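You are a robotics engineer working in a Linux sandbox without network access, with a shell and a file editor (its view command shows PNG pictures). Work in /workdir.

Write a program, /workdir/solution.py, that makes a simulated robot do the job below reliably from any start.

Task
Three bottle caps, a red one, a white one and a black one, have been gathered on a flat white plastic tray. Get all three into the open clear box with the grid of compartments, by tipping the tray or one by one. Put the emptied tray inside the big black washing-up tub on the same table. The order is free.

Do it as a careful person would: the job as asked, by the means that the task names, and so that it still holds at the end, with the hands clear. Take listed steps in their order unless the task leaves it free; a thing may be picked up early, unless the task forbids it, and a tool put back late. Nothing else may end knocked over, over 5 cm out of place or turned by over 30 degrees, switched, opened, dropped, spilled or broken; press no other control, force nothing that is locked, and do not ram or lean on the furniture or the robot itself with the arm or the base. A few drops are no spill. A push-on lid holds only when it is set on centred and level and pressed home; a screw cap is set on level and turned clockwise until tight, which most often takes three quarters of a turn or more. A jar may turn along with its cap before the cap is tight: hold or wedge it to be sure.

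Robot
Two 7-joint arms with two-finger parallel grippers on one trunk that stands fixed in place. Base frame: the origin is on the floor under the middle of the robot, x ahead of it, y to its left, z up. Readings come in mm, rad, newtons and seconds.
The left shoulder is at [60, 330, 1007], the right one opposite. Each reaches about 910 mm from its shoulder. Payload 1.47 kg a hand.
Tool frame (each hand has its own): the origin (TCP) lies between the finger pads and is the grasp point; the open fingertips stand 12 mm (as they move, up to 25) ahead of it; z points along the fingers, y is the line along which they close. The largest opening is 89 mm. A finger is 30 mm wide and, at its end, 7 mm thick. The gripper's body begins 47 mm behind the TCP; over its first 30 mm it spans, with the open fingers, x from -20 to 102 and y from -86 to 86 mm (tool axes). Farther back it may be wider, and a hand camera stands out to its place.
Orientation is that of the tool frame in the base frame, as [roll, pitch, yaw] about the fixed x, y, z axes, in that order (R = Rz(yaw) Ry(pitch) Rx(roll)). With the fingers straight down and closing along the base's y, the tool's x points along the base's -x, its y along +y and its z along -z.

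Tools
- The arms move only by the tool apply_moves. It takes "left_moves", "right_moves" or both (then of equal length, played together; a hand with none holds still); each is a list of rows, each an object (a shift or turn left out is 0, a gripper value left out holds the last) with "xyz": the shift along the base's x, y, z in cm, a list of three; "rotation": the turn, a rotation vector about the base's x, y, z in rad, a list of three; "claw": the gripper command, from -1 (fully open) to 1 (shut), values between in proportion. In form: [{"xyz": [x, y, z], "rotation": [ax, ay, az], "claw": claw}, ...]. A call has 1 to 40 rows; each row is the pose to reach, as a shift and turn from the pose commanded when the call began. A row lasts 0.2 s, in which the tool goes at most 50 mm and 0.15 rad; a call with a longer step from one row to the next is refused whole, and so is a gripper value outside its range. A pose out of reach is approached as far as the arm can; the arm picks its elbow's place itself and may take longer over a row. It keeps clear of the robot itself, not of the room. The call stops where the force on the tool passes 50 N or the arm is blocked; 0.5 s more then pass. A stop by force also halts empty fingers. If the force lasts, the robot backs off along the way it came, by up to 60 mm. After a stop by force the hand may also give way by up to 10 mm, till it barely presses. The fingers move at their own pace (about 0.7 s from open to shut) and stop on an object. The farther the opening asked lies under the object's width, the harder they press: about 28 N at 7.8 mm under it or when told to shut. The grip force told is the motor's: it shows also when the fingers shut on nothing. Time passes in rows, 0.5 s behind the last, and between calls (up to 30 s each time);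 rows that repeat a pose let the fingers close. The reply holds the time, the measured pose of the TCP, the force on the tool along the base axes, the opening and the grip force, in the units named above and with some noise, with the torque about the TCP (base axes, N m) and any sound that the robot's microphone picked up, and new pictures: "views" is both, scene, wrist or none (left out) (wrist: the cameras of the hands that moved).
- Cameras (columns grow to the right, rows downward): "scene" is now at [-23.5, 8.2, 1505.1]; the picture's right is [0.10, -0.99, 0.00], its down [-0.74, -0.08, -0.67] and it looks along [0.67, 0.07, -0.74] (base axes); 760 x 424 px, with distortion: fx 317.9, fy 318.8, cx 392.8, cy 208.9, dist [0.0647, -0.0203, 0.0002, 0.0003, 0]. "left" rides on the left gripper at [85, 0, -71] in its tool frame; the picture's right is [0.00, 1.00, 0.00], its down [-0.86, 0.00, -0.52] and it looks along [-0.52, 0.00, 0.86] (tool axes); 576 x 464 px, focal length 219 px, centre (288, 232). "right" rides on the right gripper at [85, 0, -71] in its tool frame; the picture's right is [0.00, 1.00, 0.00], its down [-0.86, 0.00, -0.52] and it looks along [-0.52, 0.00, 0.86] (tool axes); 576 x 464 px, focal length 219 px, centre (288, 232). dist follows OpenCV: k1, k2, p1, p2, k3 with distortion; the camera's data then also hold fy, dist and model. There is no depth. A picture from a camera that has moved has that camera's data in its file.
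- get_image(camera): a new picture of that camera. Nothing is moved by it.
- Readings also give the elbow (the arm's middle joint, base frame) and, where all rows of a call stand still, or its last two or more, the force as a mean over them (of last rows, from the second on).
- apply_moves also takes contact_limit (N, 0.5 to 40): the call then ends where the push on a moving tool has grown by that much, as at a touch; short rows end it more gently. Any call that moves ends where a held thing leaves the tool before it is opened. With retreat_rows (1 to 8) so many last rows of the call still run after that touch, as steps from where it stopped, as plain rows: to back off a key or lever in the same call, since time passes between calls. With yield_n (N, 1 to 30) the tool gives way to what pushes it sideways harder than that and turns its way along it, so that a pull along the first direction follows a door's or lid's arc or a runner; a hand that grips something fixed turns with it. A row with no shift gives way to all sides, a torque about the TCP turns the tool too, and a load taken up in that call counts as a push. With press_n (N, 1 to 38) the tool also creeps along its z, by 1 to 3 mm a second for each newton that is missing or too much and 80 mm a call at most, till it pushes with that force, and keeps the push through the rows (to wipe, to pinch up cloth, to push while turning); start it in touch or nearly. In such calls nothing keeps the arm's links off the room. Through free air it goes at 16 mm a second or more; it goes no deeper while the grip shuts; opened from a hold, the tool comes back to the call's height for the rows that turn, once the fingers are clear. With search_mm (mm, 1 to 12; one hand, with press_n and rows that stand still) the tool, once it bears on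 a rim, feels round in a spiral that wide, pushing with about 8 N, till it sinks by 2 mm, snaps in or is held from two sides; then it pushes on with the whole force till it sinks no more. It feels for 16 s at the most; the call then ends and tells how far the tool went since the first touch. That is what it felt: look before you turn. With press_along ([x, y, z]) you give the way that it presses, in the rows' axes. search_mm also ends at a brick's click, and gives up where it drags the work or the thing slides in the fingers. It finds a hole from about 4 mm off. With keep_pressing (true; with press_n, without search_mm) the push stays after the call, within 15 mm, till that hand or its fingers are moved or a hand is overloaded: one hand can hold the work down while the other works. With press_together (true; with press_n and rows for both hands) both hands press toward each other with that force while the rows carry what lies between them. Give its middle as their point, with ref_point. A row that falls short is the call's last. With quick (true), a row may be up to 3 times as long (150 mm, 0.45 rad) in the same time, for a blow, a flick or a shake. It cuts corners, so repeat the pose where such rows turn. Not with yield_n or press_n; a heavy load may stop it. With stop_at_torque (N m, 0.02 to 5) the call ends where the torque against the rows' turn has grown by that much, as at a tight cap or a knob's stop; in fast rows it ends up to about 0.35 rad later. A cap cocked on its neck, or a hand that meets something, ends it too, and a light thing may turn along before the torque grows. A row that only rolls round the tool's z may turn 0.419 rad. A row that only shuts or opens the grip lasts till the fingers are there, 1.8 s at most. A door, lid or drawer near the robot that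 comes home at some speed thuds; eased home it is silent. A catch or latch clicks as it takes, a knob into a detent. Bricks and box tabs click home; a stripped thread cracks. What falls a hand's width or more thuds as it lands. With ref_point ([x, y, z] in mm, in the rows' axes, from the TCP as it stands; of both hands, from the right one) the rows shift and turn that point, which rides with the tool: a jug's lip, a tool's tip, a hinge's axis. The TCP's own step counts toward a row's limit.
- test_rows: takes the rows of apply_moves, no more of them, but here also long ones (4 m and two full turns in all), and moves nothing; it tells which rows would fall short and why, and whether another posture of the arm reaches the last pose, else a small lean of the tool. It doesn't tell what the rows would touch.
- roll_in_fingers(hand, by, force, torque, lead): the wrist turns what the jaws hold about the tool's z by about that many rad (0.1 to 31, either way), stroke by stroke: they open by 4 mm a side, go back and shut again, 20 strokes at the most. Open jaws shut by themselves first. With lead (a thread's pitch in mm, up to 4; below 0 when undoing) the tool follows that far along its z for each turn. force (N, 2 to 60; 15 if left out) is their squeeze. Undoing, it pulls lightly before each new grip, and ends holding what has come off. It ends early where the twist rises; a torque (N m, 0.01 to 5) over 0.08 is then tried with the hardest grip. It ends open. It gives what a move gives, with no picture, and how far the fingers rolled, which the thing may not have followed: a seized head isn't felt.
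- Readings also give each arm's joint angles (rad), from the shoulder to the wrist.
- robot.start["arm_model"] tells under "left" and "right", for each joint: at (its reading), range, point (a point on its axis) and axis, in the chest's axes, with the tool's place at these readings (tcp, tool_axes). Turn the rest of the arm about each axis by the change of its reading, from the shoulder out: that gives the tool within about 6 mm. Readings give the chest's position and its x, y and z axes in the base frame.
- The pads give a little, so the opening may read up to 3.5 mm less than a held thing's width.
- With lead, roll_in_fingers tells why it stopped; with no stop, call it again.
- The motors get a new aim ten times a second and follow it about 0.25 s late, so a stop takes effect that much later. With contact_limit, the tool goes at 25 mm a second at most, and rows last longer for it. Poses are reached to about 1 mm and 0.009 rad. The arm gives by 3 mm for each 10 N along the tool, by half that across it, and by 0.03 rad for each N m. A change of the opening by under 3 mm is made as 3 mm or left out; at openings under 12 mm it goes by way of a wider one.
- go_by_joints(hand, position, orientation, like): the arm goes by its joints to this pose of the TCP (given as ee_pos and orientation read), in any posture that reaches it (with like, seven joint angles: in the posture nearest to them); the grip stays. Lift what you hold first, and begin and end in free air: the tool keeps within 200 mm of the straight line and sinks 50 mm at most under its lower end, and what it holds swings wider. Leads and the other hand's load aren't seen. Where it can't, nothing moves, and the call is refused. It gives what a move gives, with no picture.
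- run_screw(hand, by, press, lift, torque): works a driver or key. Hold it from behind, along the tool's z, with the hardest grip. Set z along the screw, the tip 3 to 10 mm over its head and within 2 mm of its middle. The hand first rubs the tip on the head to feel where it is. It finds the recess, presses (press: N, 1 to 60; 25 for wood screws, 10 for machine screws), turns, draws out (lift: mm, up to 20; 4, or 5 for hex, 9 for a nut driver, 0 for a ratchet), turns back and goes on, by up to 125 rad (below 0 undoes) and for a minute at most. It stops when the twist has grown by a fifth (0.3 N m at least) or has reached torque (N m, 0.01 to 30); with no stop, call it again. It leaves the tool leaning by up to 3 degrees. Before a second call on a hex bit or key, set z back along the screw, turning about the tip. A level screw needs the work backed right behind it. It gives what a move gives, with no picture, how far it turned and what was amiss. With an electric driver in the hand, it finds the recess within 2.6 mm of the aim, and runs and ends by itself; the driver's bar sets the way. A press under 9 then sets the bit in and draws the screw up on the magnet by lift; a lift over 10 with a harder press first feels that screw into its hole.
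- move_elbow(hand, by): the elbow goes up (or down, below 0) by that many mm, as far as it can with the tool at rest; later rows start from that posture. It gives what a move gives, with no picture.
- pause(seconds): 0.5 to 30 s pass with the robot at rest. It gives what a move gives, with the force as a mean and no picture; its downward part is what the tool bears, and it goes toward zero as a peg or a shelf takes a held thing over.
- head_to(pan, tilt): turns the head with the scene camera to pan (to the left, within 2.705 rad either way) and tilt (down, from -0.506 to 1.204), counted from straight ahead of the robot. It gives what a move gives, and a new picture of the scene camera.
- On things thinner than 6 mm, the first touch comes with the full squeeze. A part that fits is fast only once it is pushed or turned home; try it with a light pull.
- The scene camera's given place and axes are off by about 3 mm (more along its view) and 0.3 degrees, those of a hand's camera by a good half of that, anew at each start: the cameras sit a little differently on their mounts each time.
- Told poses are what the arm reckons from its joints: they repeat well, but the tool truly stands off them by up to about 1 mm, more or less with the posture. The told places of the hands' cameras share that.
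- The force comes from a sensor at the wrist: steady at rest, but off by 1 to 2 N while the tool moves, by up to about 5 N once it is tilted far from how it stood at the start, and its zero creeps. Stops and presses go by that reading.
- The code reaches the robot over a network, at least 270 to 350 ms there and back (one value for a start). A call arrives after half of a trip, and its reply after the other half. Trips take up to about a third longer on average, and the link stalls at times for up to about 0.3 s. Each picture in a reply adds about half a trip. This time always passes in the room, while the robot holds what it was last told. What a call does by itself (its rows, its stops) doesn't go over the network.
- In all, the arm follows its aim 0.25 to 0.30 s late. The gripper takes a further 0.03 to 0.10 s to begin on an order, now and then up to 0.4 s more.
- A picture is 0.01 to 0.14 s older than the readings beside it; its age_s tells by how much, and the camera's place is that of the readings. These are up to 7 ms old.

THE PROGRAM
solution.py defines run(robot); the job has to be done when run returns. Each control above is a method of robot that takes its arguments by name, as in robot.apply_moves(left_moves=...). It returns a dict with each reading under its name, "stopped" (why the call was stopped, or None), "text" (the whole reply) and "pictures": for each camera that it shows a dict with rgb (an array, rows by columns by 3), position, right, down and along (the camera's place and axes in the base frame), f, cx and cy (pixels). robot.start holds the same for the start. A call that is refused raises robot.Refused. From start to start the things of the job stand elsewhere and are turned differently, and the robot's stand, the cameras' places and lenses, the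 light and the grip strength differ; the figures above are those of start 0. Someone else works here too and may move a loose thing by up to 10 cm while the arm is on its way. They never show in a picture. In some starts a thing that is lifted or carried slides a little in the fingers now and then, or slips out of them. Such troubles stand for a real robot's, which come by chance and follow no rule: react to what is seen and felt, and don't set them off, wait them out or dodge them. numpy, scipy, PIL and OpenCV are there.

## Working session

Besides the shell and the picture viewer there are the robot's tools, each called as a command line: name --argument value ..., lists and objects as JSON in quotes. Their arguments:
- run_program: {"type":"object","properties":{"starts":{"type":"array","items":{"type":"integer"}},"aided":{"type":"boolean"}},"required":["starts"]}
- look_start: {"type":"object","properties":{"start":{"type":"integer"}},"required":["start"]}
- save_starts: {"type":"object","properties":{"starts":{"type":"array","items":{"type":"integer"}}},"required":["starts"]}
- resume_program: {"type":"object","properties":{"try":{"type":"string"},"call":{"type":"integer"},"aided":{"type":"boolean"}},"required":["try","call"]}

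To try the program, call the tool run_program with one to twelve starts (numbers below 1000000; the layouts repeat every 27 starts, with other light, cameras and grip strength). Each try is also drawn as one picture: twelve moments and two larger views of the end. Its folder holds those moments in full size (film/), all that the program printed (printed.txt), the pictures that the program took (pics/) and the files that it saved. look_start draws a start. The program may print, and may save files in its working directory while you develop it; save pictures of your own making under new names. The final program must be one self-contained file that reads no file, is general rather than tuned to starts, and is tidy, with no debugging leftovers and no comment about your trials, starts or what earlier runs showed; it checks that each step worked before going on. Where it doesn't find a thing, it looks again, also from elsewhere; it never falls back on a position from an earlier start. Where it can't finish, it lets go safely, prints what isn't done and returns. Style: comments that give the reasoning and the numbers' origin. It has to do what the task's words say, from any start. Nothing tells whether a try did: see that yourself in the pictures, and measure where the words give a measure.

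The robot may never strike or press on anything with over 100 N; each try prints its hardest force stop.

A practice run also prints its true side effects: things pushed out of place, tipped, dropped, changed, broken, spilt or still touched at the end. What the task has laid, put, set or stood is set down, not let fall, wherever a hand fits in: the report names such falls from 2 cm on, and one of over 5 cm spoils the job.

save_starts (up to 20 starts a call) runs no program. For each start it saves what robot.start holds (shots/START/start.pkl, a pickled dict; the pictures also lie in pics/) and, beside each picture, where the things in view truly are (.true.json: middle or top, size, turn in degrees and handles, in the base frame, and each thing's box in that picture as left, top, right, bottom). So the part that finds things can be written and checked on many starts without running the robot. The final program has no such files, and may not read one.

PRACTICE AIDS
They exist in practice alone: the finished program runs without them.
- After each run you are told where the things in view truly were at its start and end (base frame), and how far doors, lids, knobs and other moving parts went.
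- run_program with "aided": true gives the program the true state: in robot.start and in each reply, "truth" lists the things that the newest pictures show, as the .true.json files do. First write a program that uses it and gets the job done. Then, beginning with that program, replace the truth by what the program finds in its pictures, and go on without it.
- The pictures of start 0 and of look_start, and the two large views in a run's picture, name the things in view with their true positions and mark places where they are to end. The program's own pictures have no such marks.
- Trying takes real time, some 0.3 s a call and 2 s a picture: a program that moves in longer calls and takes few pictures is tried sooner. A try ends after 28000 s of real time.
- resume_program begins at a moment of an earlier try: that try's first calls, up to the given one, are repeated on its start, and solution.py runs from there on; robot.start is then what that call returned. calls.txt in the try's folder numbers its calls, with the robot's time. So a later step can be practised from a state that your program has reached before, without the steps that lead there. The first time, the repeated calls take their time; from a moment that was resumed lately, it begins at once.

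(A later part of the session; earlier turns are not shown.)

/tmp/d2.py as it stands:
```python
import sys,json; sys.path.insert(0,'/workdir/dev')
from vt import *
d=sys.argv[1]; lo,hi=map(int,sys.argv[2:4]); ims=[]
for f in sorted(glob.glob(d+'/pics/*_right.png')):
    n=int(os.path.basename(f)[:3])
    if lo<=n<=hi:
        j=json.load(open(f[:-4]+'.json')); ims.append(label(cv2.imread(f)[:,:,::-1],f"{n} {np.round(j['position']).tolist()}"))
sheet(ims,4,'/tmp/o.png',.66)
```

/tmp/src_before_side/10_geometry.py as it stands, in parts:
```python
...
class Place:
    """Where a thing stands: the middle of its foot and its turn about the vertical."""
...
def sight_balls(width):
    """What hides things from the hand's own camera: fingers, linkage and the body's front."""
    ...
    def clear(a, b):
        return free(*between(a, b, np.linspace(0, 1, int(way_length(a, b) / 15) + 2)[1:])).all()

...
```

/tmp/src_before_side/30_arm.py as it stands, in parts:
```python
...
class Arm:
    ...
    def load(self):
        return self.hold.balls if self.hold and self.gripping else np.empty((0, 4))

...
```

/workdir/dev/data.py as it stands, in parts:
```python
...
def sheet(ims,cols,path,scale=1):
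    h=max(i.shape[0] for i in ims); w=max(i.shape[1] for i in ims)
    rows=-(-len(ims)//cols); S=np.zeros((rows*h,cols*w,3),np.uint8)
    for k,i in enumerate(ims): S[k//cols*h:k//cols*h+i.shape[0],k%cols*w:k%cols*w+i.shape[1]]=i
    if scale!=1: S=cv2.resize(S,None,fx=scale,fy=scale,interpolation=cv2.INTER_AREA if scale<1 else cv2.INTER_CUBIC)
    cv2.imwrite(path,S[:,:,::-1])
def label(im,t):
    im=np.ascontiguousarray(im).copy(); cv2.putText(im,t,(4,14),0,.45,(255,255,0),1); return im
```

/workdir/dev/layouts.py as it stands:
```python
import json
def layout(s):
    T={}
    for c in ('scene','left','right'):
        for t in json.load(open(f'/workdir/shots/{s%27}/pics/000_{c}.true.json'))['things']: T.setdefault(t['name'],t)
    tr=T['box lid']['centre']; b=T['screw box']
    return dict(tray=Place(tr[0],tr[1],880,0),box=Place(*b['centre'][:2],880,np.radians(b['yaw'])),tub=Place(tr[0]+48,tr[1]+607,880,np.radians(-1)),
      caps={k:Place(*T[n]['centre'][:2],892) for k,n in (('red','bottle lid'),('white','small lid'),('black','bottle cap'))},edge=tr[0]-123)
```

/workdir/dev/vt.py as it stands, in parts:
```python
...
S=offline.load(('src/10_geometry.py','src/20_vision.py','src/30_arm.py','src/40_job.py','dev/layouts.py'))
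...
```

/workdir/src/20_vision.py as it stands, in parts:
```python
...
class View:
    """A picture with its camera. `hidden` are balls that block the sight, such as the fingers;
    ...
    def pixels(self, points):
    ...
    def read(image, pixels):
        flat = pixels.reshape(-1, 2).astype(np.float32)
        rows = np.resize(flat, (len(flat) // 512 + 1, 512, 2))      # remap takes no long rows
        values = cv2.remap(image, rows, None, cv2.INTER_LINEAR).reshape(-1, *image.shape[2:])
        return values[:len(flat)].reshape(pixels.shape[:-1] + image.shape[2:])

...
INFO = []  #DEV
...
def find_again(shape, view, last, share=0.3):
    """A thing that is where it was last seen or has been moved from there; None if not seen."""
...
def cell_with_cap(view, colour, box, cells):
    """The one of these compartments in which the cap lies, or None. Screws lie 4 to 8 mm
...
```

View /workdir/runs/027_start173/film.png

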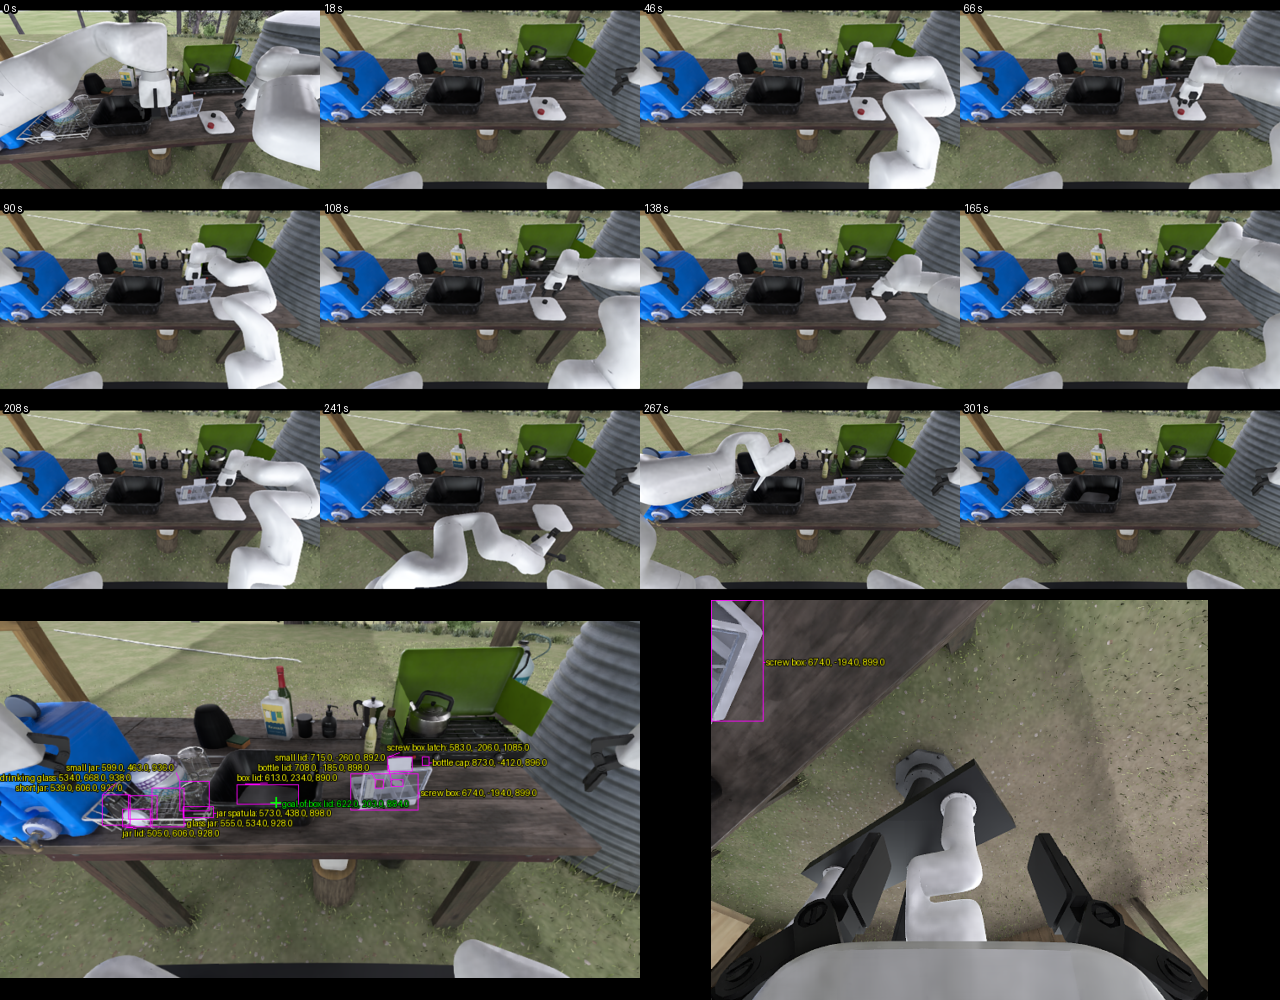

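```bash
cd /workdir; ls runs/027_start173 runs/027_start173/pics | grep -v json; sed -n 1,40p runs/027_start173/calls.txt; cat dev/vt.py; cat build.sh
```

```text
runs/027_start173:
calls.txt
film
film.png
pics
printed.txt
solution.py

runs/027_start173/pics:
000_left.png
000_right.png
000_scene.png
005_scene.png
009_right.png
014_right.png
019_right.png
028_right.png
034_right.png
042_right.png
046_right.png
057_right.png
064_right.png
071_right.png
075_right.png
084_right.png
090_right.png
095_right.png
098_right.png
103_right.png
107_right.png
111_right.png
117_right.png
122_right.png
126_right.png
132_right.png
139_right.png
147_scene.png
153_right.png
162_scene.png
164_scene.png
174_scene.png
186_left.png
1 3.5 s go_by_joints
2 5.0 s apply_moves
3 8.7 s go_by_joints
4 10.1 s head_to
5 18.2 s test_rows
6 20.9 s apply_moves
7 21.2 s get_image
8 25.5 s apply_moves
9 25.9 s test_rows
10 27.8 s apply_moves
11 28.1 s get_image
12 29.7 s apply_moves
13 35.2 s apply_moves
14 36.6 s apply_moves
15 36.9 s get_image
16 39.2 s apply_moves
17 41.1 s apply_moves
18 42.4 s test_rows
19 44.4 s apply_moves
20 46.2 s apply_moves
21 48.2 s apply_moves
22 48.5 s get_image
23 50.3 s apply_moves
24 53.7 s apply_moves
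25 55.2 s apply_moves
26 57.0 s apply_moves
27 57.3 s get_image
28 60.8 s test_rows
29 63.1 s apply_moves
30 64.7 s apply_moves
31 66.3 s apply_moves
32 67.8 s apply_moves
33 68.1 s get_image
34 69.7 s apply_moves
35 72.2 s apply_moves
36 72.5 s get_image
37 74.9 s apply_moves
38 76.7 s apply_moves
39 78.6 s test_rows
40 80.5 s apply_moves
import sys; sys.path.insert(0,'/workdir/dev')
from data import *
import offline,time
from scipy.spatial.transform import Rotation as Rot
S=offline.load(('src/10_geometry.py','src/20_vision.py','src/30_arm.py','src/40_job.py','dev/layouts.py'))
np.set_printoptions(precision=1,suppress=True,linewidth=200)
NAMES=dict(red='bottle lid',white='small lid',black='bottle cap')
def view(e):
    rd=e['rd']
    if e['cam']!='scene':
        h=e['cam']; p=np.array(rd[h+'_ee_pos']); R=Rot.from_euler('xyz',rd[h+'_orientation']).as_matrix(); w=rd[h+'_width']
        b=S.sight_balls(w)
        if rd[h+'_grasp_force']>5: b=np.vstack([b,[0,0,S.tip_ahead(w)-3,.6*w]])
        hid=np.c_[p+b[:,:3]@R.T,b[:,3]]
    else:
        arms=[S.Arm(None,h,rd) for h in('left','right')]
        if arms[0].gripping:
            rim=S.tray_balls(S.TRAY_HALF); arms[0].hold=S.Hold(np.c_[(rim[:,:3]-S.grip_point(S.TRAY_HALF))@S.hand_level(np.radians(38)),rim[:,3]],None,0,None)
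        hid=np.vstack([a.bulk() for a in arms])
    return S.View(pic(e),hid)
def true(e,k):
    T=e['truth']
    if k=='tray': t=T['box lid']; return S.Place(*t['centre'][:2],880,np.radians(t['yaw']+90))
    if k=='box': t=T['screw box']; return S.Place(*t['centre'][:2],880,np.radians(t['yaw']))
    if k=='tub':
        if 'wash tub' in T: t=T['wash tub']; return S.Place(*t['top'][:2],880,np.radians(t['yaw']+90))
        return S.layout(e['start'])['tub']
    if k=='edge': return S.Place(S.layout(e['start'])['edge'],0,880)
    t=T[NAMES[k]]; return S.Place(*t['centre'][:2],t['foot_top_z'][0])
def err(a,b,period):
    return 'NONE' if a is None else f"{a.x-b.x:5.1f} {a.y-b.y:5.1f} {np.degrees(S.wrap(a.yaw-b.yaw,period or 1)):5.1f}"
def draw(v,im,shape,pl,col,k=1):
    pts,al,face,side=shape.rims.transpose(1,0,2); eye=pl.to_local(v.eye)
    m=np.sign(((eye-pts)*face).sum(1))!=np.sign(((eye-pts)*side).sum(1))
    for q in v.pixels(pl.to_base(pts[m])): cv2.circle(im,(int((q[0]+.5)*k),int((q[1]+.5)*k)),1,col,-1)
#!/bin/bash
# build.sh spy|faults|final
cd /workdir
if [ "$1" = final ]; then cat src/00_head.py src/10_geometry.py src/20_vision.py src/30_arm.py src/40_job.py | grep -v '#DEV$' > solution.py
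else cat src/00_head.py src/10_geometry.py src/20_vision.py src/30_arm.py src/40_job.py dev/spy.py > solution.py; fi
[ "$1" = faults ] && cat dev/faults.py >> solution.py
python3 -m py_compile solution.py && wc -l solution.py
```

```bash
cd /workdir; python3 /tmp/d2.py runs/027_start173 64 126; cat src/00_head.py; sed -n 295,365p src/40_job.py
```

```text
"""Puts three bottle caps from a tray into a compartment box, then the tray into a tub.

The right hand takes the caps one by one and brings each into a compartment of its own.
The tray is too flat and too wide to be gripped where it lies, so the right hand slides
it part way over the table's edge. There the left hand takes it by its faces, carries
it over the table and lets it down in the tub. Each step looks before it acts and
checks afterwards; after a setback the hands are made safe and the robot looks again.
"""
                            for higher, aside in ((0, 0), (9, 0), (0, spare), (13, spare))])
        cell, yaw, tilt, higher, aside = options.T
        local = np.array([hand_down(a, t) for a, t in zip(yaw, tilt)])
        # Just behind their ends the fingers are 12 mm thick. Opened inside a compartment, which
        # is 67 wide, they would wedge between its walls and lift the box. So they stop level
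        # with the rim, and only the cap hangs in.
        tips = np.c_[CELLS[cell.astype(int)] - np.outer(aside, [0, 1]), BOX_HIGH + tip_drop(tilt) + higher]
        at = tips_at(tips, local, width)
        p, R = self.box.to_base(at), self.box.axes @ local
        others = self.room(box=False, tray=False)
        gap = np.minimum.reduce([
            clearance("right", p, R, hand_balls(width), others),
            clearance("right", p + UP * 34, R, hand_balls(width), others),
            clearance("right", p, R, body_balls(width), self.room(tray=False)) + 6])
        cost = (np.degrees(np.abs(tilt)) + 1.2 * higher + 1.5 * aside + 3 * np.maximum(0, 24 - gap)
                + 5 * np.abs(np.sin(2 * yaw)) + 2 * roll_of("right", p, R))
        for k in np.argsort(cost):
            if gap[k] > 10:
                yield int(cell[k]), tilt[k], (at[k], local[k])

    def grasp(self, colour, tilt):
        """The best way to take a cap with the hand so tilted: (TCP pose, opening), or None.
        The fingers open less where the cap has neighbours, and come closer to them at a pinch."""
        cap, across = self.caps[colour], CAPS[colour][0]
        R = np.array([hand_down(yaw, tilt) for yaw in np.radians(np.arange(0, 360, 7.5))])
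        p = tips_at(cap.origin + UP * cap_foot_to_tips(tilt), R, across)
        things = self.room(table=False, tray=False)
        for spare, least in ((22, 12), (14, 12), (8, 12), (12, 3)):
            width = across + spare
            gap = np.minimum.reduce([
                clearance("right", p, R, hand_balls(width), things),
                clearance("right", p + UP * HOVER, R, hand_balls(width), things),
                clearance("right", p, R, body_balls(width), self.room()) + 4,
                clearance("right", p, R, hand_balls(width), self.cap_blocks(but=colour)) + 9])
            best = np.argmax(np.minimum(gap, 22) - 3 * roll_of("right", p, R))
            if gap[best] > least:
                return (p[best], R[best]), width
        return None

    def over_box(self, at, local):
        """Over a release pose, with the cap 25 mm clear of the box's rim."""
        return self.box.to_base([*at[:2], max(at[2] + 15, BOX_HIGH + 56)]), self.box.axes @ local

    def reachable_release(self, colour, tilt, start):
        """The best release with this tilt to which a way leads from a pose, or None."""
        load = held_cap(colour, tilt)
        balls = np.vstack([hand_balls(CAPS[colour][0]), load])
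        blocks = self.room() + self.cap_blocks(but=colour)
        tried, safe = set(), self.over_table(load, start)
        for cell, _, (at, local) in self.releases(colour, [tilt]):
            if cell not in tried:
                tried.add(cell)
                if route("right", start, self.over_box(at, local), balls, blocks, 22, safe):
                    return cell, at, local
        return None

    def plan_cap(self, colour):
        """A tilt that serves the grasp, the way and the release, so that the cap arrives level;
        and that grasp."""
        for tilt in dict.fromkeys(tilt for _, tilt, _ in self.releases(colour, TILTS)):
            if grasp := self.grasp(colour, tilt):
                (p, R), width = grasp
                if self.reachable_release(colour, tilt, (p + UP * HOVER, R)):
                    return tilt, (p, R), width
        raise Setback(f"no way to bring the {colour} cap into the box")

    def take_cap(self, colour):
        """Tells the hand's tilt."""
        arm, across, planned = self.right, CAPS[colour][0], self.caps[colour]
        tilt, (p, R), width = self.plan_cap(colour)
        arm.travel((p + UP * HOVER, R), self.room() + self.cap_blocks(), width)
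```

View /tmp/o.png

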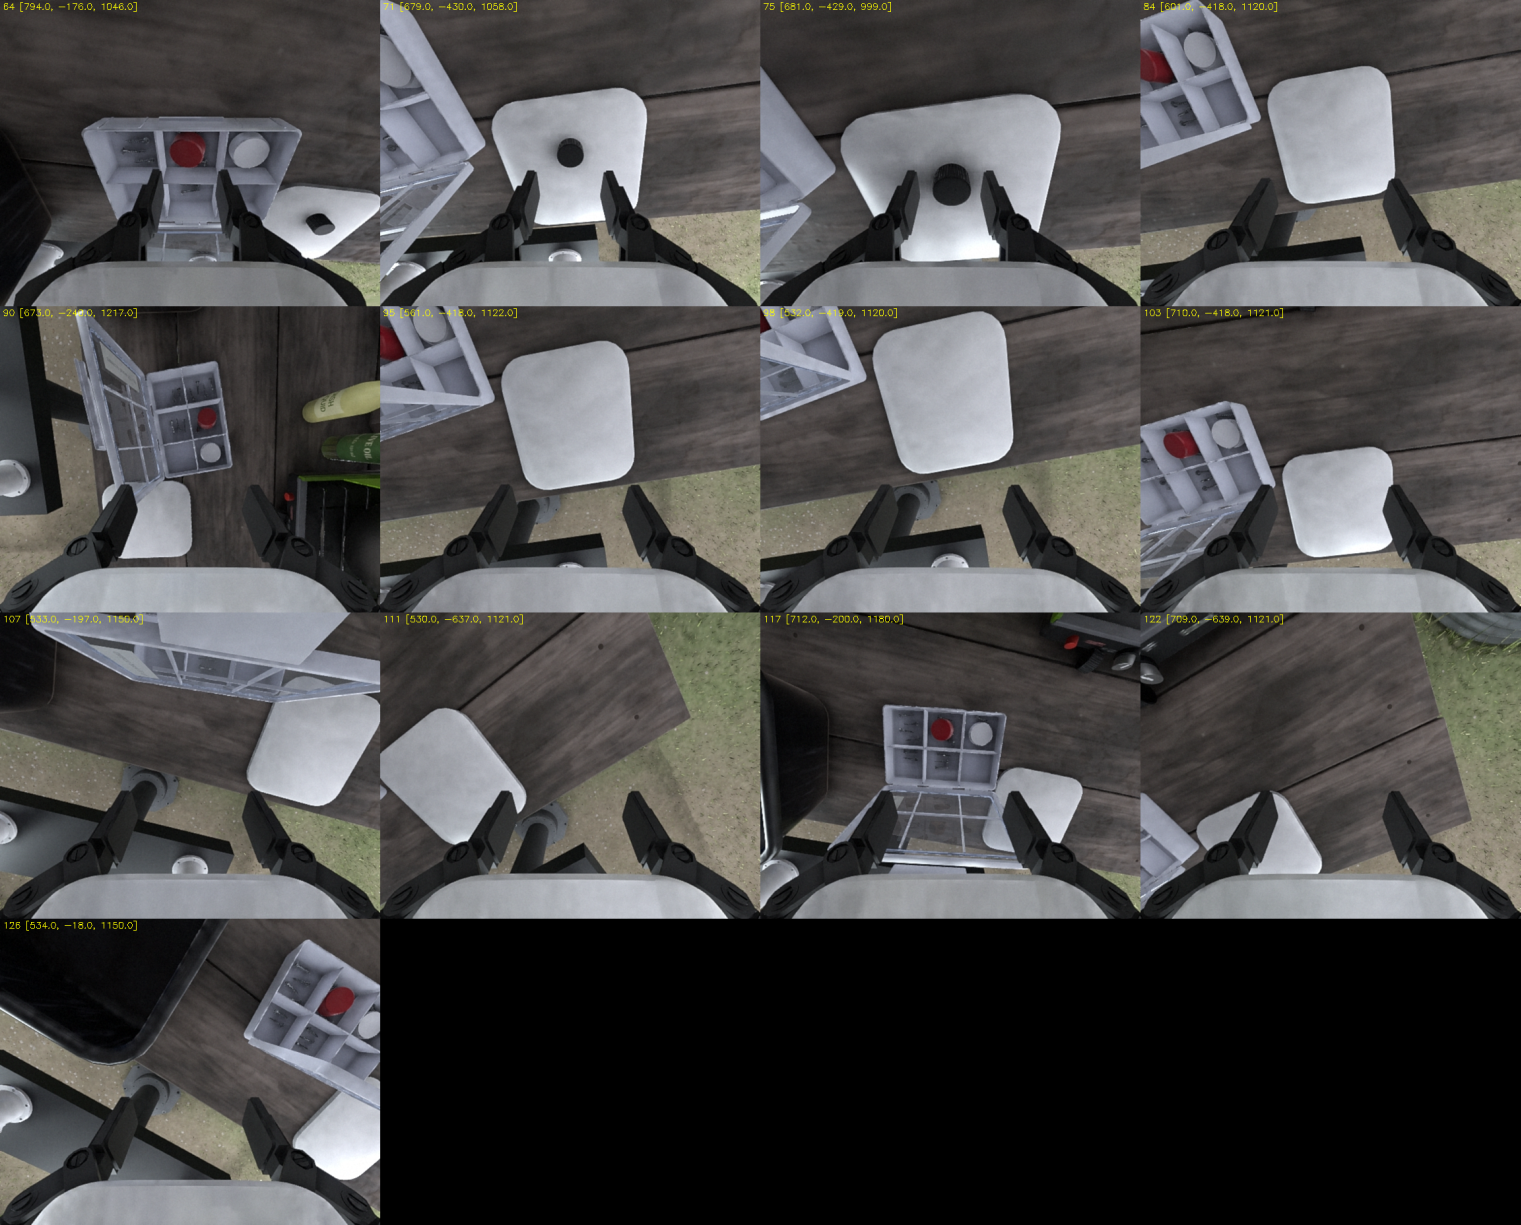

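```bash
cd /workdir; cat src/10_geometry.py; cat runs/027_start173/pics/117_right.json; cat dev/offline.py | head -40; cat dev/data.py
```

```text
import heapq
from dataclasses import dataclass, replace
from itertools import compress, product

import cv2
import numpy as np
from scipy.spatial import cKDTree
from scipy.spatial.transform import Rotation

# ----------------------------------------------------------------------------
# The things, by their measured sizes. Lengths are in mm, angles in rad.
# ----------------------------------------------------------------------------
TRAY_HALF = np.array([102.0, 92.0])     # 204 x 184
TRAY_CORNER, TRAY_THICK = 43.0, 12.0
BOX_HALF = np.array([107.5, 72.5])      # its lid is hinged on the +y side
BOX_CORNER, BOX_HIGH = 8.0, 38.0
CELLS = np.array([[u, v] for v in (-35.5, 35.0) for u in (-70.0, 0.0, 70.0)])    # its compartments
CELL_HALF, CELL_HIGH = 33.5, 35.0
LID_LEAN, LID_LONG, LID_THICK = np.radians(6), 147.0, 12.0
HINGE = np.array([0.0, 74.5, 39.0])
LATCH_HALF = np.array([37.0, 19.0])     # a flap on the lid's free edge
TUB_HALF = np.array([148.5, 180.0])     # outside of the rim
TUB_MOUTH = np.array([136.0, 166.5])    # inside of the rim
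TUB_FOOT = np.array([107.0, 137.0])     # the flat part of its floor
TUB_CORNER, TUB_HIGH, TUB_FLOOR = 50.0, 135.0, 4.0
CAPS = {"white": (46.0, 16.0), "red": (42.0, 20.0), "black": (32.0, 20.0)}  # across, high
TABLE_GUESS = 880.0     # height of the table top, till it is felt
FREE_STRIP = 430.0      # the stove and the bottles begin this far behind the table's edge
MOVED = 110.0           # someone may move a loose thing by 100

# ----------------------------------------------------------------------------
# The robot, from its description and its arm model.
# ----------------------------------------------------------------------------
SHOULDER = {"left": np.array([60.0, 330.0, 1007.0]), "right": np.array([60.0, -330.0, 1007.0])}
UPPER_ARM, FOREARM = 297.7, 351.2
FOREARM_KINK = 0.2225                   # between the elbow-wrist line and the axis of joint 5
WRIST_BACK, WRIST_ASIDE = 247.0, 76.0   # joint 6 from the TCP: back along the tool, then across
FOLDED, STRETCH = 260.0, 634.0          # shoulder to joint 6; a straight arm is 15 mm longer
LINK_RADIUS = 44.0                      # of the wrist and the forearm's underside
ROLL_LIMIT = 2.8                        # joint 7 ends at 3.05
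CAMERA_AT = np.array([85.0, 0.0, -71.0])    # in the tool's frame
OPEN = 89.0
RIGHT_SHOULDER_BLOCK = (np.array([60.0, -330.0, 900.0]), np.eye(3), np.array([75.0, 75.0, 200.0]))
UP = np.array([0.0, 0.0, 1.0])
FINGERS_DOWN = np.diag([1.0, -1.0, -1.0])   # camera on the far side: joint 7 in mid-range


def turn(vector):
    return Rotation.from_rotvec(vector).as_matrix()


def about_z(angle):
    return turn(UP * angle)


def unit(v):
    return v / np.maximum(np.linalg.norm(v, axis=-1, keepdims=True), 1e-9)


def wrap(angle, period=2 * np.pi):
    return (angle + period / 2) % period - period / 2


def hand_down(yaw, tilt=0.0):
    """Fingers down, camera toward `yaw`, fingertips tilted that way; the pads stay upright."""
    return about_z(yaw) @ turn([0.0, -tilt, 0.0]) @ FINGERS_DOWN


def tip_ahead(width):
    """How far the fingertips stand ahead of the TCP: they swing forward as they close."""
    return float(np.interp(width, [0, 12, 32, 49, 70, 89], [25, 25, 24, 22, 18, 12]))


@dataclass(frozen=True)
class Place:
    """Where a thing stands: the middle of its foot and its turn about the vertical."""
    x: float
    y: float
    z: float
    yaw: float = 0.0

    @property
    def origin(self):
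        return np.array([self.x, self.y, self.z])

    @property
    def axes(self):
        return about_z(self.yaw)

    def to_base(self, local):
        return self.origin + np.asarray(local, float) @ self.axes.T

    def to_local(self, points):
        return (np.asarray(points, float) - self.origin) @ self.axes

    def shifted(self, by):
        return Place(*(self.origin + by), self.yaw)

    def apart(self, other):
        return float(np.hypot(self.x - other.x, self.y - other.y))


def outline(half, corner, count):
    """Points round a rectangle with rounded corners, evenly spaced, and their outward normals."""
    angle = (np.arange(240) + 0.5) * 2 * np.pi / 240
    normal = np.c_[np.cos(angle), np.sin(angle)]
    dense = np.sign(normal) * (half - corner) + corner * normal
    dense, angle = np.vstack([dense, dense[:1]]), np.r_[angle, angle[0] + 2 * np.pi]
    run = np.r_[0, np.cumsum(np.linalg.norm(np.diff(dense, axis=0), axis=1))]
    at = (np.arange(count) + 0.5) * run[-1] / count
    x, y, a = (np.interp(at, run, v) for v in (dense[:, 0], dense[:, 1], angle))
    return np.c_[x, y, 0 * x], np.c_[np.cos(a), np.sin(a), 0 * a]


# ----------------------------------------------------------------------------
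# Keeping clear. The robot avoids only itself, so the hand and forearm are
# modelled as balls (x, y, z, radius) and the room as blocks.
# ----------------------------------------------------------------------------
def finger_balls(width):
    tip = tip_ahead(width)
    balls = []
    for side in (-1, 1):
        balls += [(x, side * (width / 2 + 3.5), tip - 3.5, 3.5) for x in (-12, 0, 12)]
        balls += [(x, side * (width / 2 + 6), tip - back, 6)
                  for x in (-9.5, 9.5) for back in (16, 28, 40)]
    return np.array(balls)


def body_balls(width):
    """The hand behind its fingers, as outlined in side views from the other hand's camera."""
    tip = tip_ahead(width)
    balls = [(90, 0, -83, 22), (62, 0, -106, 12),           # camera and its stalk
             (-42, 0, -92, 20), (-42, 0, -108, 20),         # cable block opposite to it
             (0, -45, -163, 10)]                            # plug on the flange
    balls += [(0, 0, z, 41) for z in (-140, -170, -200)]
    balls += [(2, y, z, 30) for y in (-23, 0, 23) for z in (-77, -100, -125)]
    for side in (-1, 1):
        root = np.array([0, side * (width / 2 + 8), tip - 45])
        knee = np.array([0, side * (44 + 0.375 * width), -37 - 0.32 * width])
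        balls += [(*(root + k * (knee - root)), 11) for k in (0, 0.33, 0.67, 1)]
        balls += [(x, side * 42, -58, 11) for x in (-12, 18)]
    return np.array(balls)


def hand_balls(width):
    return np.vstack([finger_balls(width), body_balls(width)])


def sight_balls(width):
    """What hides things from the hand's own camera: fingers, linkage and the body's front."""
    tip = tip_ahead(width)
    balls = [(x, side * (width / 2 + 4 + 0.08 * back), tip - back, 5 + 0.08 * back)
             for side in (-1, 1) for x in (-11, -4, 4, 11) for back in np.arange(3, 50, 6)]
    for side in (-1, 1):
        root = np.array([0, side * (width / 2 + 8), tip - 45])
        knee = np.array([0, side * (44 + 0.375 * width), -37 - 0.32 * width])
        balls += [(*(root + k * (knee - root) + [x, 0, 0]), 12) for k in np.linspace(0, 1, 8) for x in (-8, 8)]
    balls += [(22, y, -58 - back, 14) for y in range(-50, 51, 10) for back in (0, 12)]
    return np.array(balls)


def posture(hand, p, R):
    """For tool poses (n x 3, n x 3 x 3), with the elbow up: the middles of balls for wrist and
    forearm, the turn of joint 7, and the reach that is left (below 0 where the arm can't get).
    Joint 6 lies off the tool's axis, toward the forearm, so it and the elbow are found by turns."""
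    shoulder, z = SHOULDER[hand], R[:, :, 2]
    flange = p - WRIST_BACK * z
    forearm = unit(flange - shoulder)
    for _ in range(4):
        bend = np.sum(forearm * z, axis=1, keepdims=True)
        aside = -unit(forearm - bend * z)
        wrist = flange + WRIST_ASIDE * aside
        span = np.linalg.norm(wrist - shoulder, axis=1, keepdims=True)
        out = (wrist - shoulder) / span
        over = unit(UP - out * out[:, 2:])
        along = np.clip((span ** 2 + UPPER_ARM ** 2 - FOREARM ** 2) / (2 * span), 0, UPPER_ARM)
        elbow = shoulder + along * out + np.sqrt(UPPER_ARM ** 2 - along ** 2) * over
        line = unit(wrist - elbow)
        forearm = np.cos(FOREARM_KINK) * line + np.sin(FOREARM_KINK) * np.cross(
            np.cross(over, out), line)
    roll = np.arccos(np.clip(-np.sum(aside * R[:, :, 0], axis=1), -1, 1))
    reach = np.minimum.reduce([STRETCH - span[:, 0], span[:, 0] - FOLDED,     # angles scaled to mm
                               100 * (ROLL_LIMIT - roll), 500 * (0.95 - bend[:, 0])])
    hinge = np.cross(z, aside)
    centres = [flange + 12 * z, flange + 30 * z + 35 * aside, wrist + 45 * hinge, wrist - 45 * hinge]
    centres += [wrist + k * (elbow - wrist) for k in np.linspace(0, 1, 7)]
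    return np.stack(centres, axis=1), roll, reach


def roll_of(hand, p, R):
    return posture(hand, p, R)[1]


def block(place, centre, half, lean=0.0):
    return place.to_base(centre), place.axes @ turn([-lean, 0.0, 0.0]), np.array(half, float)


def lid_blocks(box):
    """The open lid, and the latch that stands up from its free edge."""
    slope = turn([-LID_LEAN, 0.0, 0.0])
    return [block(box, HINGE + slope @ [0, LID_THICK / 2, LID_LONG / 2],
                  [BOX_HALF[0] + 1, LID_THICK / 2 + 2, LID_LONG / 2 + 2], LID_LEAN),
            block(box, HINGE + slope @ [0, -1, LID_LONG + LATCH_HALF[1]], [LATCH_HALF[0], 12, LATCH_HALF[1]])]


def upright_block(place, half, high):
    return block(place, [0, 0, high / 2], [*half, high / 2])


def gaps(hand, p, R, balls, blocks):
    """A row for each pose: the reach that is left, then the arm's gap to each block."""
    links, _, reach = posture(hand, p, R)
    centres = np.concatenate([p[:, None] + balls[:, :3] @ R.transpose(0, 2, 1), links], axis=1)
    radii = np.r_[balls[:, 3], np.full(links.shape[1], LINK_RADIUS)]
    columns = [reach]
    for middle, axes, half in blocks:
        beyond = np.abs((centres - middle) @ axes) - half
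        distance = np.linalg.norm(np.maximum(beyond, 0), axis=2) + np.minimum(beyond.max(axis=2), 0)
        columns.append((distance - radii).min(axis=1))
    return np.stack(columns, axis=1)


def clearance(hand, p, R, balls, blocks):
    """The least gap between the arm and the blocks at each pose; -1000 where it can't get."""
    table = gaps(hand, p, R, balls, blocks)
    return np.where(table[:, 0] > 0, table[:, 1:].min(axis=1, initial=1000), -1000.0)


def between(a, b, share):
    """Poses on the straight way from pose a to pose b."""
    share = np.asarray(share, float)[:, None]
    swing = Rotation.from_matrix(b[1] @ a[1].T).as_rotvec()
    return a[0] + share * (b[0] - a[0]), turn(share * swing) @ a[1]


def way_length(a, b):
    """Shift or turn, whichever takes longer; a row allows 333 mm of shift for 1 rad of turn."""
    angle = np.arccos(np.clip((np.sum(a[1] * b[1]) - 1) / 2, -1, 1))
    return max(np.linalg.norm(b[0] - a[0]), 333 * angle)


def route(hand, start, goal, balls, blocks, margin, allowed=None, seed=0):
    """A clear way from start to goal as a list of poses, or None. If the straight way is
    blocked, poses are drawn round it, each is joined to its neighbours, and the shortest chain
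    of clear joins is taken. Where an end is closer to a block than `margin`, the way may be
    so near that end, too, but only to that block. `allowed` is a further test for the poses."""
    ends = [(p, gaps(hand, p[None], R[None], balls, blocks)) for p, R in (start, goal)]
    wanted = np.r_[0, np.full(len(blocks), margin)]
    if ends[1][1].min() < -12:      # well out of reach, or inside something
        return None

    def free(p, R):
        need = np.minimum(*(gap - 1.5 + 0.1 * np.linalg.norm(p - end, axis=1)[:, None] for end, gap in ends))
        roomy = np.all(gaps(hand, p, R, balls, blocks) >= np.minimum(need, wanted), axis=1)
        return roomy & allowed(p, R) if allowed else roomy

    def clear(a, b):
        return free(*between(a, b, np.linspace(0, 1, int(way_length(a, b) / 15) + 2)[1:])).all()

    if clear(start, goal):
        return [goal]
    draw = np.random.default_rng(seed)
    p, R = between(start, goal, np.clip(draw.uniform(-0.3, 1.3, 5000), 0, 1))
    spread = draw.uniform(0.05, 1, (len(p), 1))
    p = p + spread * draw.uniform([-300, -220, -40], [180, 220, 280], p.shape)
    R = turn(spread * draw.normal(0, [0.25, 0.25, 0.6], p.shape)) @ R
    stops = [start, goal] + list(compress(zip(p, R), free(p, R)))[:1200]
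    # Two turns that differ by 1 rad lie 1.4 apart as matrices; it counts as 333 mm.
    spots = np.array([np.r_[p, 235 * R.ravel()] for p, R in stops])
    neighbours = cKDTree(spots).query(spots, min(24, len(stops)))
    came_from, queue = {}, [(0.0, 0.0, 0, 0)]
    while queue and 1 not in came_from:     # A*; a join is tested only when its turn comes
        _, length, here, before = heapq.heappop(queue)
        if here in came_from or (here and not clear(stops[before], stops[here])):
            continue
        came_from[here] = before
        left = np.linalg.norm(spots - spots[1], axis=1)
        for apart, there in [*zip(neighbours[0][here], neighbours[1][here]), (left[here], 1)]:
            if there not in came_from:
                heapq.heappush(queue, (length + apart + 1.5 * left[there], length + apart, there, here))
    if 1 not in came_from:
        return None
    chain = [1]
    while chain[0]:
        chain.insert(0, came_from[chain[0]])
    way = []
    while len(chain) > 1:       # skip every stop that can be skipped
        far = next(k for k in range(len(chain) - 1, 0, -1) if k == 1 or clear(stops[chain[0]], stops[chain[k]]))
        chain = chain[far:]
        way.append(stops[chain[0]])
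    return way
{"position": [712.2, -199.7, 1180.5], "right": [0.1973, -0.9803, -0.0014], "down": [-0.9504, -0.1917, 0.2452], "along": [-0.2406, -0.047, -0.9695], "f": 218.7, "cx": 288.0, "cy": 232.0, "age_s": 0.066}import sys,time,pickle
import numpy as np
def load(parts=('src/10_geometry.py','src/20_vision.py','src/30_arm.py','src/40_job.py','dev/layouts.py')):
    g={'__name__':'sol'}
    import types; m=types.ModuleType('sol'); sys.modules['sol']=m
    for p in parts: exec(compile(open('/workdir/'+p).read(),p,'exec'),m.__dict__)
    return m
import pickle,glob,numpy as np,cv2,os
def entries(pat):
    for d in sorted(glob.glob('/workdir/runs/'+pat)):
        if not os.path.exists(d+'/log.pkl'): continue
        for e in pickle.load(open(d+'/log.pkl','rb')):
            e['run']=os.path.basename(d); e['start']=int(d.split('start')[1]); yield e
def pic(e):
    q=dict(e['pic']); q['rgb']=cv2.imdecode(q.pop('png'),1); return q
def sheet(ims,cols,path,scale=1):
    h=max(i.shape[0] for i in ims); w=max(i.shape[1] for i in ims)
    rows=-(-len(ims)//cols); S=np.zeros((rows*h,cols*w,3),np.uint8)
    for k,i in enumerate(ims): S[k//cols*h:k//cols*h+i.shape[0],k%cols*w:k%cols*w+i.shape[1]]=i
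    if scale!=1: S=cv2.resize(S,None,fx=scale,fy=scale,interpolation=cv2.INTER_AREA if scale<1 else cv2.INTER_CUBIC)
    cv2.imwrite(path,S[:,:,::-1])
def label(im,t):
    im=np.ascontiguousarray(im).copy(); cv2.putText(im,t,(4,14),0,.45,(255,255,0),1); return im
```

```bash
cd /workdir; cat src/30_arm.py
```

```text
# ----------------------------------------------------------------------------
# Moving
# ----------------------------------------------------------------------------
class Setback(Exception):
    """A step did not go as planned; the hand is made safe and the step is tried anew."""


@dataclass(frozen=True)
class Hold:
    """What a hand has taken, and how to put it back."""
    balls: np.ndarray       # the thing, in the tool's frame
    pose: tuple             # where it was taken
    opening: float          # of the fingers before that
    away: np.ndarray        # the shift that takes the open hand clear of it


class Arm:
    def __init__(self, robot, hand, readings):
        self.robot, self.hand, self.readings = robot, hand, readings
        self.hold = None
        self.asked = OPEN           # the opening last asked for
        self.range_error = 0.0      # of its camera's told place, along the view

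    def reading(self, name):
        return self.readings[f"{self.hand}_{name}"]

    @property
    def pose(self):
        return (np.array(self.reading("ee_pos"), float),
                Rotation.from_euler("xyz", self.reading("orientation")).as_matrix())

    @property
    def width(self):
        return float(self.reading("width"))

    @property
    def gripping(self):
        """Empty fingers shut fully, or they reach the opening asked and their force falls away.
        The force alone also dips while a thing slides. The thinnest thing to hold is 12 mm."""
        return self.width > 7 and (self.width > self.asked + 3 or self.reading("grasp_force") > 5)

    @property
    def load(self):
        return self.hold.balls if self.hold and self.gripping else np.empty((0, 4))

    def in_base(self, balls):
        p, R = self.pose
        return np.c_[p + balls[:, :3] @ R.T, balls[:, 3]]

    def bulk(self):
        """Hand, load, wrist and forearm as balls in the base frame."""
        p, R = self.pose
        links = posture(self.hand, p[None], R[None])[0][0]
        return np.vstack([self.in_base(np.vstack([hand_balls(self.width), self.load])),
                          np.c_[links, np.full(len(links), LINK_RADIUS + 8)]])

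    def rows(self, poses, widths=None):
        p0, R0 = self.pose
        rows = [{"xyz": ((p - p0) / 10).tolist(),
                 "rotation": Rotation.from_matrix(R @ R0.T).as_rotvec().tolist()} for p, R in poses]
        for row, width in zip(rows, widths or []):
            row["claw"] = float(np.clip(1 - 2 * width / OPEN, -1, 1))
        return {f"{self.hand}_moves": rows}

    def play(self, poses, widths=None, touch=None):
        """One row for each pose. Tells why the robot stopped early, or None."""
        limit = {"contact_limit": touch} if touch else {}
        self.asked = widths[-1] if widths else self.asked
        for k in range(0, len(poses), 40):
            rows = self.rows(poses[k:k + 40], widths[k:k + 40] if widths else None)
            self.readings.update(self.robot.apply_moves(**rows, **limit))
            if self.readings["stopped"]:
                return self.readings["stopped"]
        return None

    def line(self, goal, step):
        """Poses along the straight way to goal, `step` apart and closer at both ends."""
        count = max(1, int(np.ceil(way_length(self.pose, goal) / step)))
        stride = np.r_[0.5, np.ones(count - 1), 0.5]
        return list(zip(*between(self.pose, goal, np.cumsum(stride) / count)))

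    def move(self, goal, step=35.0, touch=None):
        """Straight to goal; anything met on the way is a setback."""
        stopped = self.play(self.line(goal, step), touch=touch)
        if stopped or way_length(self.pose, goal) > 10:
            raise Setback(f"the {self.hand} hand did not get there ({stopped or 'out of reach'})")

    def feel(self, goal, force, step=2.0):
        """Creeps toward goal and tells whether it met something. The stop acts 0.25 s late,
        so 2 mm a row keeps the overshoot under 3 mm, which is about 8 N."""
        return self.play(self.line(goal, step), touch=force) is not None

    def shifted(self, by):
        p, R = self.pose
        return p + by, R

    def fingers(self, width):
        self.play([self.pose] * 2, [width] * 2)

    def can_follow(self, poses):
        return "fall short" not in self.robot.test_rows(**self.rows(poses))["text"]

    def travel(self, goal, blocks, width=None, margin=22.0, step=35.0, wish=None):
        """To goal on a way that the model finds clear and the robot says it can follow; if
        possible, by poses that pass the test `wish`. The fingers go to `width` before it if
        that makes the hand slimmer, else after it."""
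        if width is not None and width < self.width - 3:
            self.fingers(width)
        balls = np.vstack([hand_balls(self.width), self.load])
        for seed, (allowed, less) in enumerate(product((wish, None), (0, 3, 6))):
            way = route(self.hand, self.pose, goal, balls, blocks, margin - less, allowed, seed)
            if way and self.can_follow(way):
                break
        else:
            raise Setback(f"no clear way for the {self.hand} hand")
        for pose in way:
            self.move(pose, step)
        if width is not None and width > self.width + 3:
            self.fingers(width)

    def back_off(self, by):
        """A short retreat, as far as the arm can make it."""
        self.play(self.line(self.shifted(by), 10))

    def park(self):
        """Into the parking pose from any posture, ending with the elbow up, which is what
        `posture` models. Tells whether the robot could do it."""
        p, R = parking(self.hand)
        if self.pose[0][2] < 1200:      # on its way it may sink by 50, and the lid is 1105 high
            self.play(self.line(self.shifted(UP * (1200 - self.pose[0][2])), 35))
        try:
            self.readings.update(self.robot.go_by_joints(
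                hand=self.hand, position=p.tolist(),
                orientation=Rotation.from_matrix(R).as_euler("xyz").tolist(),
                like=[-0.3, -0.55, -0.3, 1.75, -0.15, 1.9, 0.0]))
        except self.robot.Refused:
            return False
        return True

    def look(self):
        """The load's balls fit it closely; a wider margin also hides its corners."""
        picture = self.robot.get_image(camera=self.hand)["pictures"][self.hand]
        hidden = self.in_base(np.vstack([sight_balls(self.width), self.load * [1, 1, 1, 1.5]]))
        return View(picture, hidden, self.range_error * np.array(picture["along"]))


def parking(hand):
    """High beside the shoulder, short of the table and out of the head camera's view."""
    side = 1 if hand == "left" else -1
    return np.array([290.0, side * 490.0, 1230.0]), hand_down(side * 0.6)
```

```bash
cd /workdir; cat > /tmp/e1.py <<'E'
import sys,json; sys.path.insert(0,'/workdir/dev')
from vt import *
def fview(f,w=89):
    j=json.load(open(f[:-4]+'.json')); j['rgb']=cv2.imread(f)[:,:,::-1]
    ax=np.c_[j['right'],j['down'],j['along']]
    cam=np.c_[[0,1,0],[-.856,0,-.517],[-.517,0,.856]]
    R=ax@cam.T; p=np.array(j['position'])-R@S.CAMERA_AT
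    b=S.sight_balls(w)
    return S.View(j,np.c_[p+b[:,:3]@R.T,b[:,3]])
if __name__=='__main__':
    box=S.Place(674,-194,880,np.radians(98))
    for n in (84,90,95,98,103,107,111,117,122,126):
        v=fview(f'runs/027_start173/pics/{n:03d}_right.png')
        b=S.find_again(S.BOX_NEAR,v,box,.5); S.INFO.clear()
        c=S.cell_with_cap(v,'black',b or box,list(range(6)))
        print(n,b and (round(b.x),round(b.y)),c,S.INFO)
    im=cv2.imread('runs/027_start173/pics/117_right.png'); im2=cv2.imread('runs/027_start173/pics/090_right.png')
    v=fview('runs/027_start173/pics/117_right.png'); print(v.pixels(np.array([873,-412,896.])))
    g=lambda i:(255*(i/255.)**.55).astype(np.uint8)
    cv2.imwrite('/tmp/o.png',np.hstack([cv2.resize(g(im[:220,330:]),None,fx=3,fy=3,interpolation=cv2.INTER_CUBIC),cv2.resize(g(im2[200:420,330:]),None,fx=3,fy=3,interpolation=cv2.INTER_CUBIC)]))
E
python3 /tmp/e1.py
```

```text
84 None None []
90 (672, -194) 5 [(0, 'b', np.float64(0.7678341042344524), np.True_, np.float32(-0.07564427), np.float32(-0.5082817), np.float32(-0.26639748), np.float32(-1.1665182))]
95 None None []
98 None None []
103 None None []
107 None None []
111 None None []
117 (672, -192) None []
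122 None None []
126 (668, -192) None []
[500.6  71. ]
```

View /tmp/o.png

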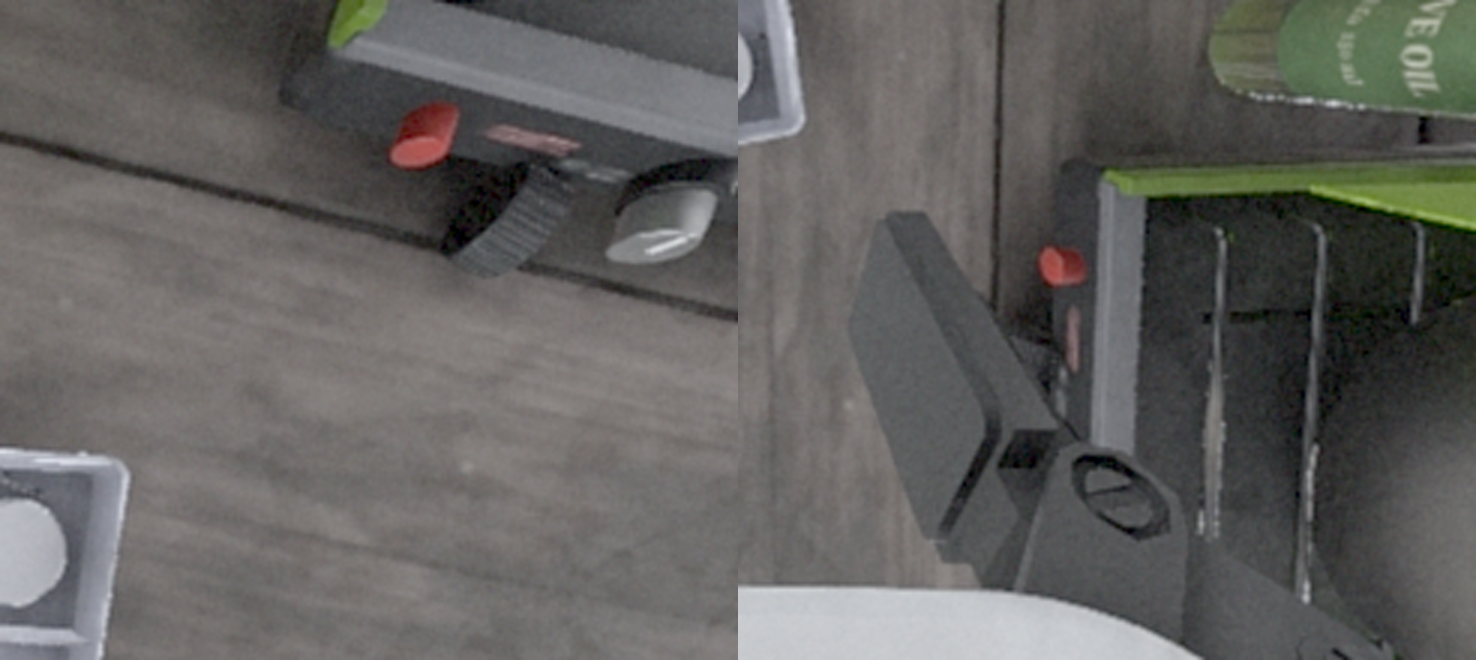

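```bash
cd /workdir; cat > /tmp/e2.py <<'E'
import sys,json; sys.path.insert(0,'/workdir/dev')
from vt import *
ims=[]
for d in sys.argv[1:]:
    fs=sorted(glob.glob(d+'/pics/*_right.png')); print(d,[os.path.basename(f)[:3] for f in fs], open(d+'/printed.txt').read())
    for f in fs[12:16]:
        ims.append(label(cv2.imread(f)[:,:,::-1],d[-3:]+' '+os.path.basename(f)))
sheet(ims,4,'/tmp/o.png',.66)
E
python3 /tmp/e2.py runs/027_start175 runs/027_start177; cat /tmp/a4.py
```

```text
runs/027_start175 ['000', '009', '014', '019', '027', '033', '038', '042', '050', '056', '061', '065', '071', '078', '083', '098'] Done: the caps are in the box, the tray is in the tub.

runs/027_start177 ['000', '009', '014', '019', '027', '033', '038', '042', '050', '056', '061', '065', '072', '078', '083', '098'] Done: the caps are in the box, the tray is in the tub.

# cap detectors against truth; prints only troubles, then statistics
import sys; sys.path.insert(0,'/workdir/dev')
from vt import *
import collections
from multiprocessing import Pool
def info():
    if not S.INFO: return ('top',S.LAST[0],*S.LAST[2:])
    i=max(S.INFO); return (i[1],i[2],*i[4:])
def one(e):
    v=view(e); res=[]
    tray,box,tub,edge=(true(e,k) for k in('tray','box','tub','edge'))
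    cells=e['why'][0]=='put_cap'
    if cells and e['rd']['right_grasp_force']>5: return res
    spots=S.table_spots(v,tray,box,tub,edge)
    for c in S.CAPS:
        if NAMES[c] not in e['truth']: continue
        b=true(e,c); T=e['truth'][NAMES[c]]; inbox=S.within(box,S.BOX_HALF,b.origin); vis=NAMES[c] in e['fresh'] and v.shows(b.origin+[0,0,12])
        S.INFO.clear()
        if cells:
            k=int(np.argmin(np.abs(S.CELLS-box.to_local(b.origin)[:2]).max(1))) if inbox else None
            a=S.cell_with_cap(v,c,box,list(range(6)))
            kind='ok' if a==k and k is not None else 'false' if a is not None else 'miss' if inbox and vis else None
            res.append((c,'cell',kind,info(),e['start'],e['n'],e['run'],''))
        else:
            a=S.find_cap(v,c,spots)
            kind='ok' if a and not inbox and a.apart(b)<8 else ('false' if vis or inbox else 'false?') if a else 'miss' if vis and not inbox else None
            res.append((c,('tray' if b.z>886 else 'table')+str(int(round(T.get('tilt',0)/90)*90)),kind,info(),e['start'],e['n'],e['run'],err(a,b,0)[:12] if a else ''))
    return res
E=[e for pat in sys.argv[1:] for e in entries(pat) if e['cam']=='right' and e['truth'] and e['why'][0] in('look_down_at','take_cap','put_cap','_run_module_as_main')]
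R=[r for rs in Pool(2).map(one,E) for r in rs if r[2]]
pickle.dump(R,open('/tmp/R.pkl','wb'))
G=collections.defaultdict(list)
for r in R: G[r[0],r[1],r[2],r[3][0] if r[2]!='miss' else ''].append(r)
for k in sorted(G):
    a=np.array([r[3][1:] for r in G[k]],float)
    print(*k,len(a),'' if k[2]=='miss' else ' '.join(f"[{lo:.2f} {hi:.2f}]" for lo,hi in zip(a.min(0),a.max(0))), [(r[4],r[5]) for r in G[k]][:8] if k[2]!='ok' else '')
```

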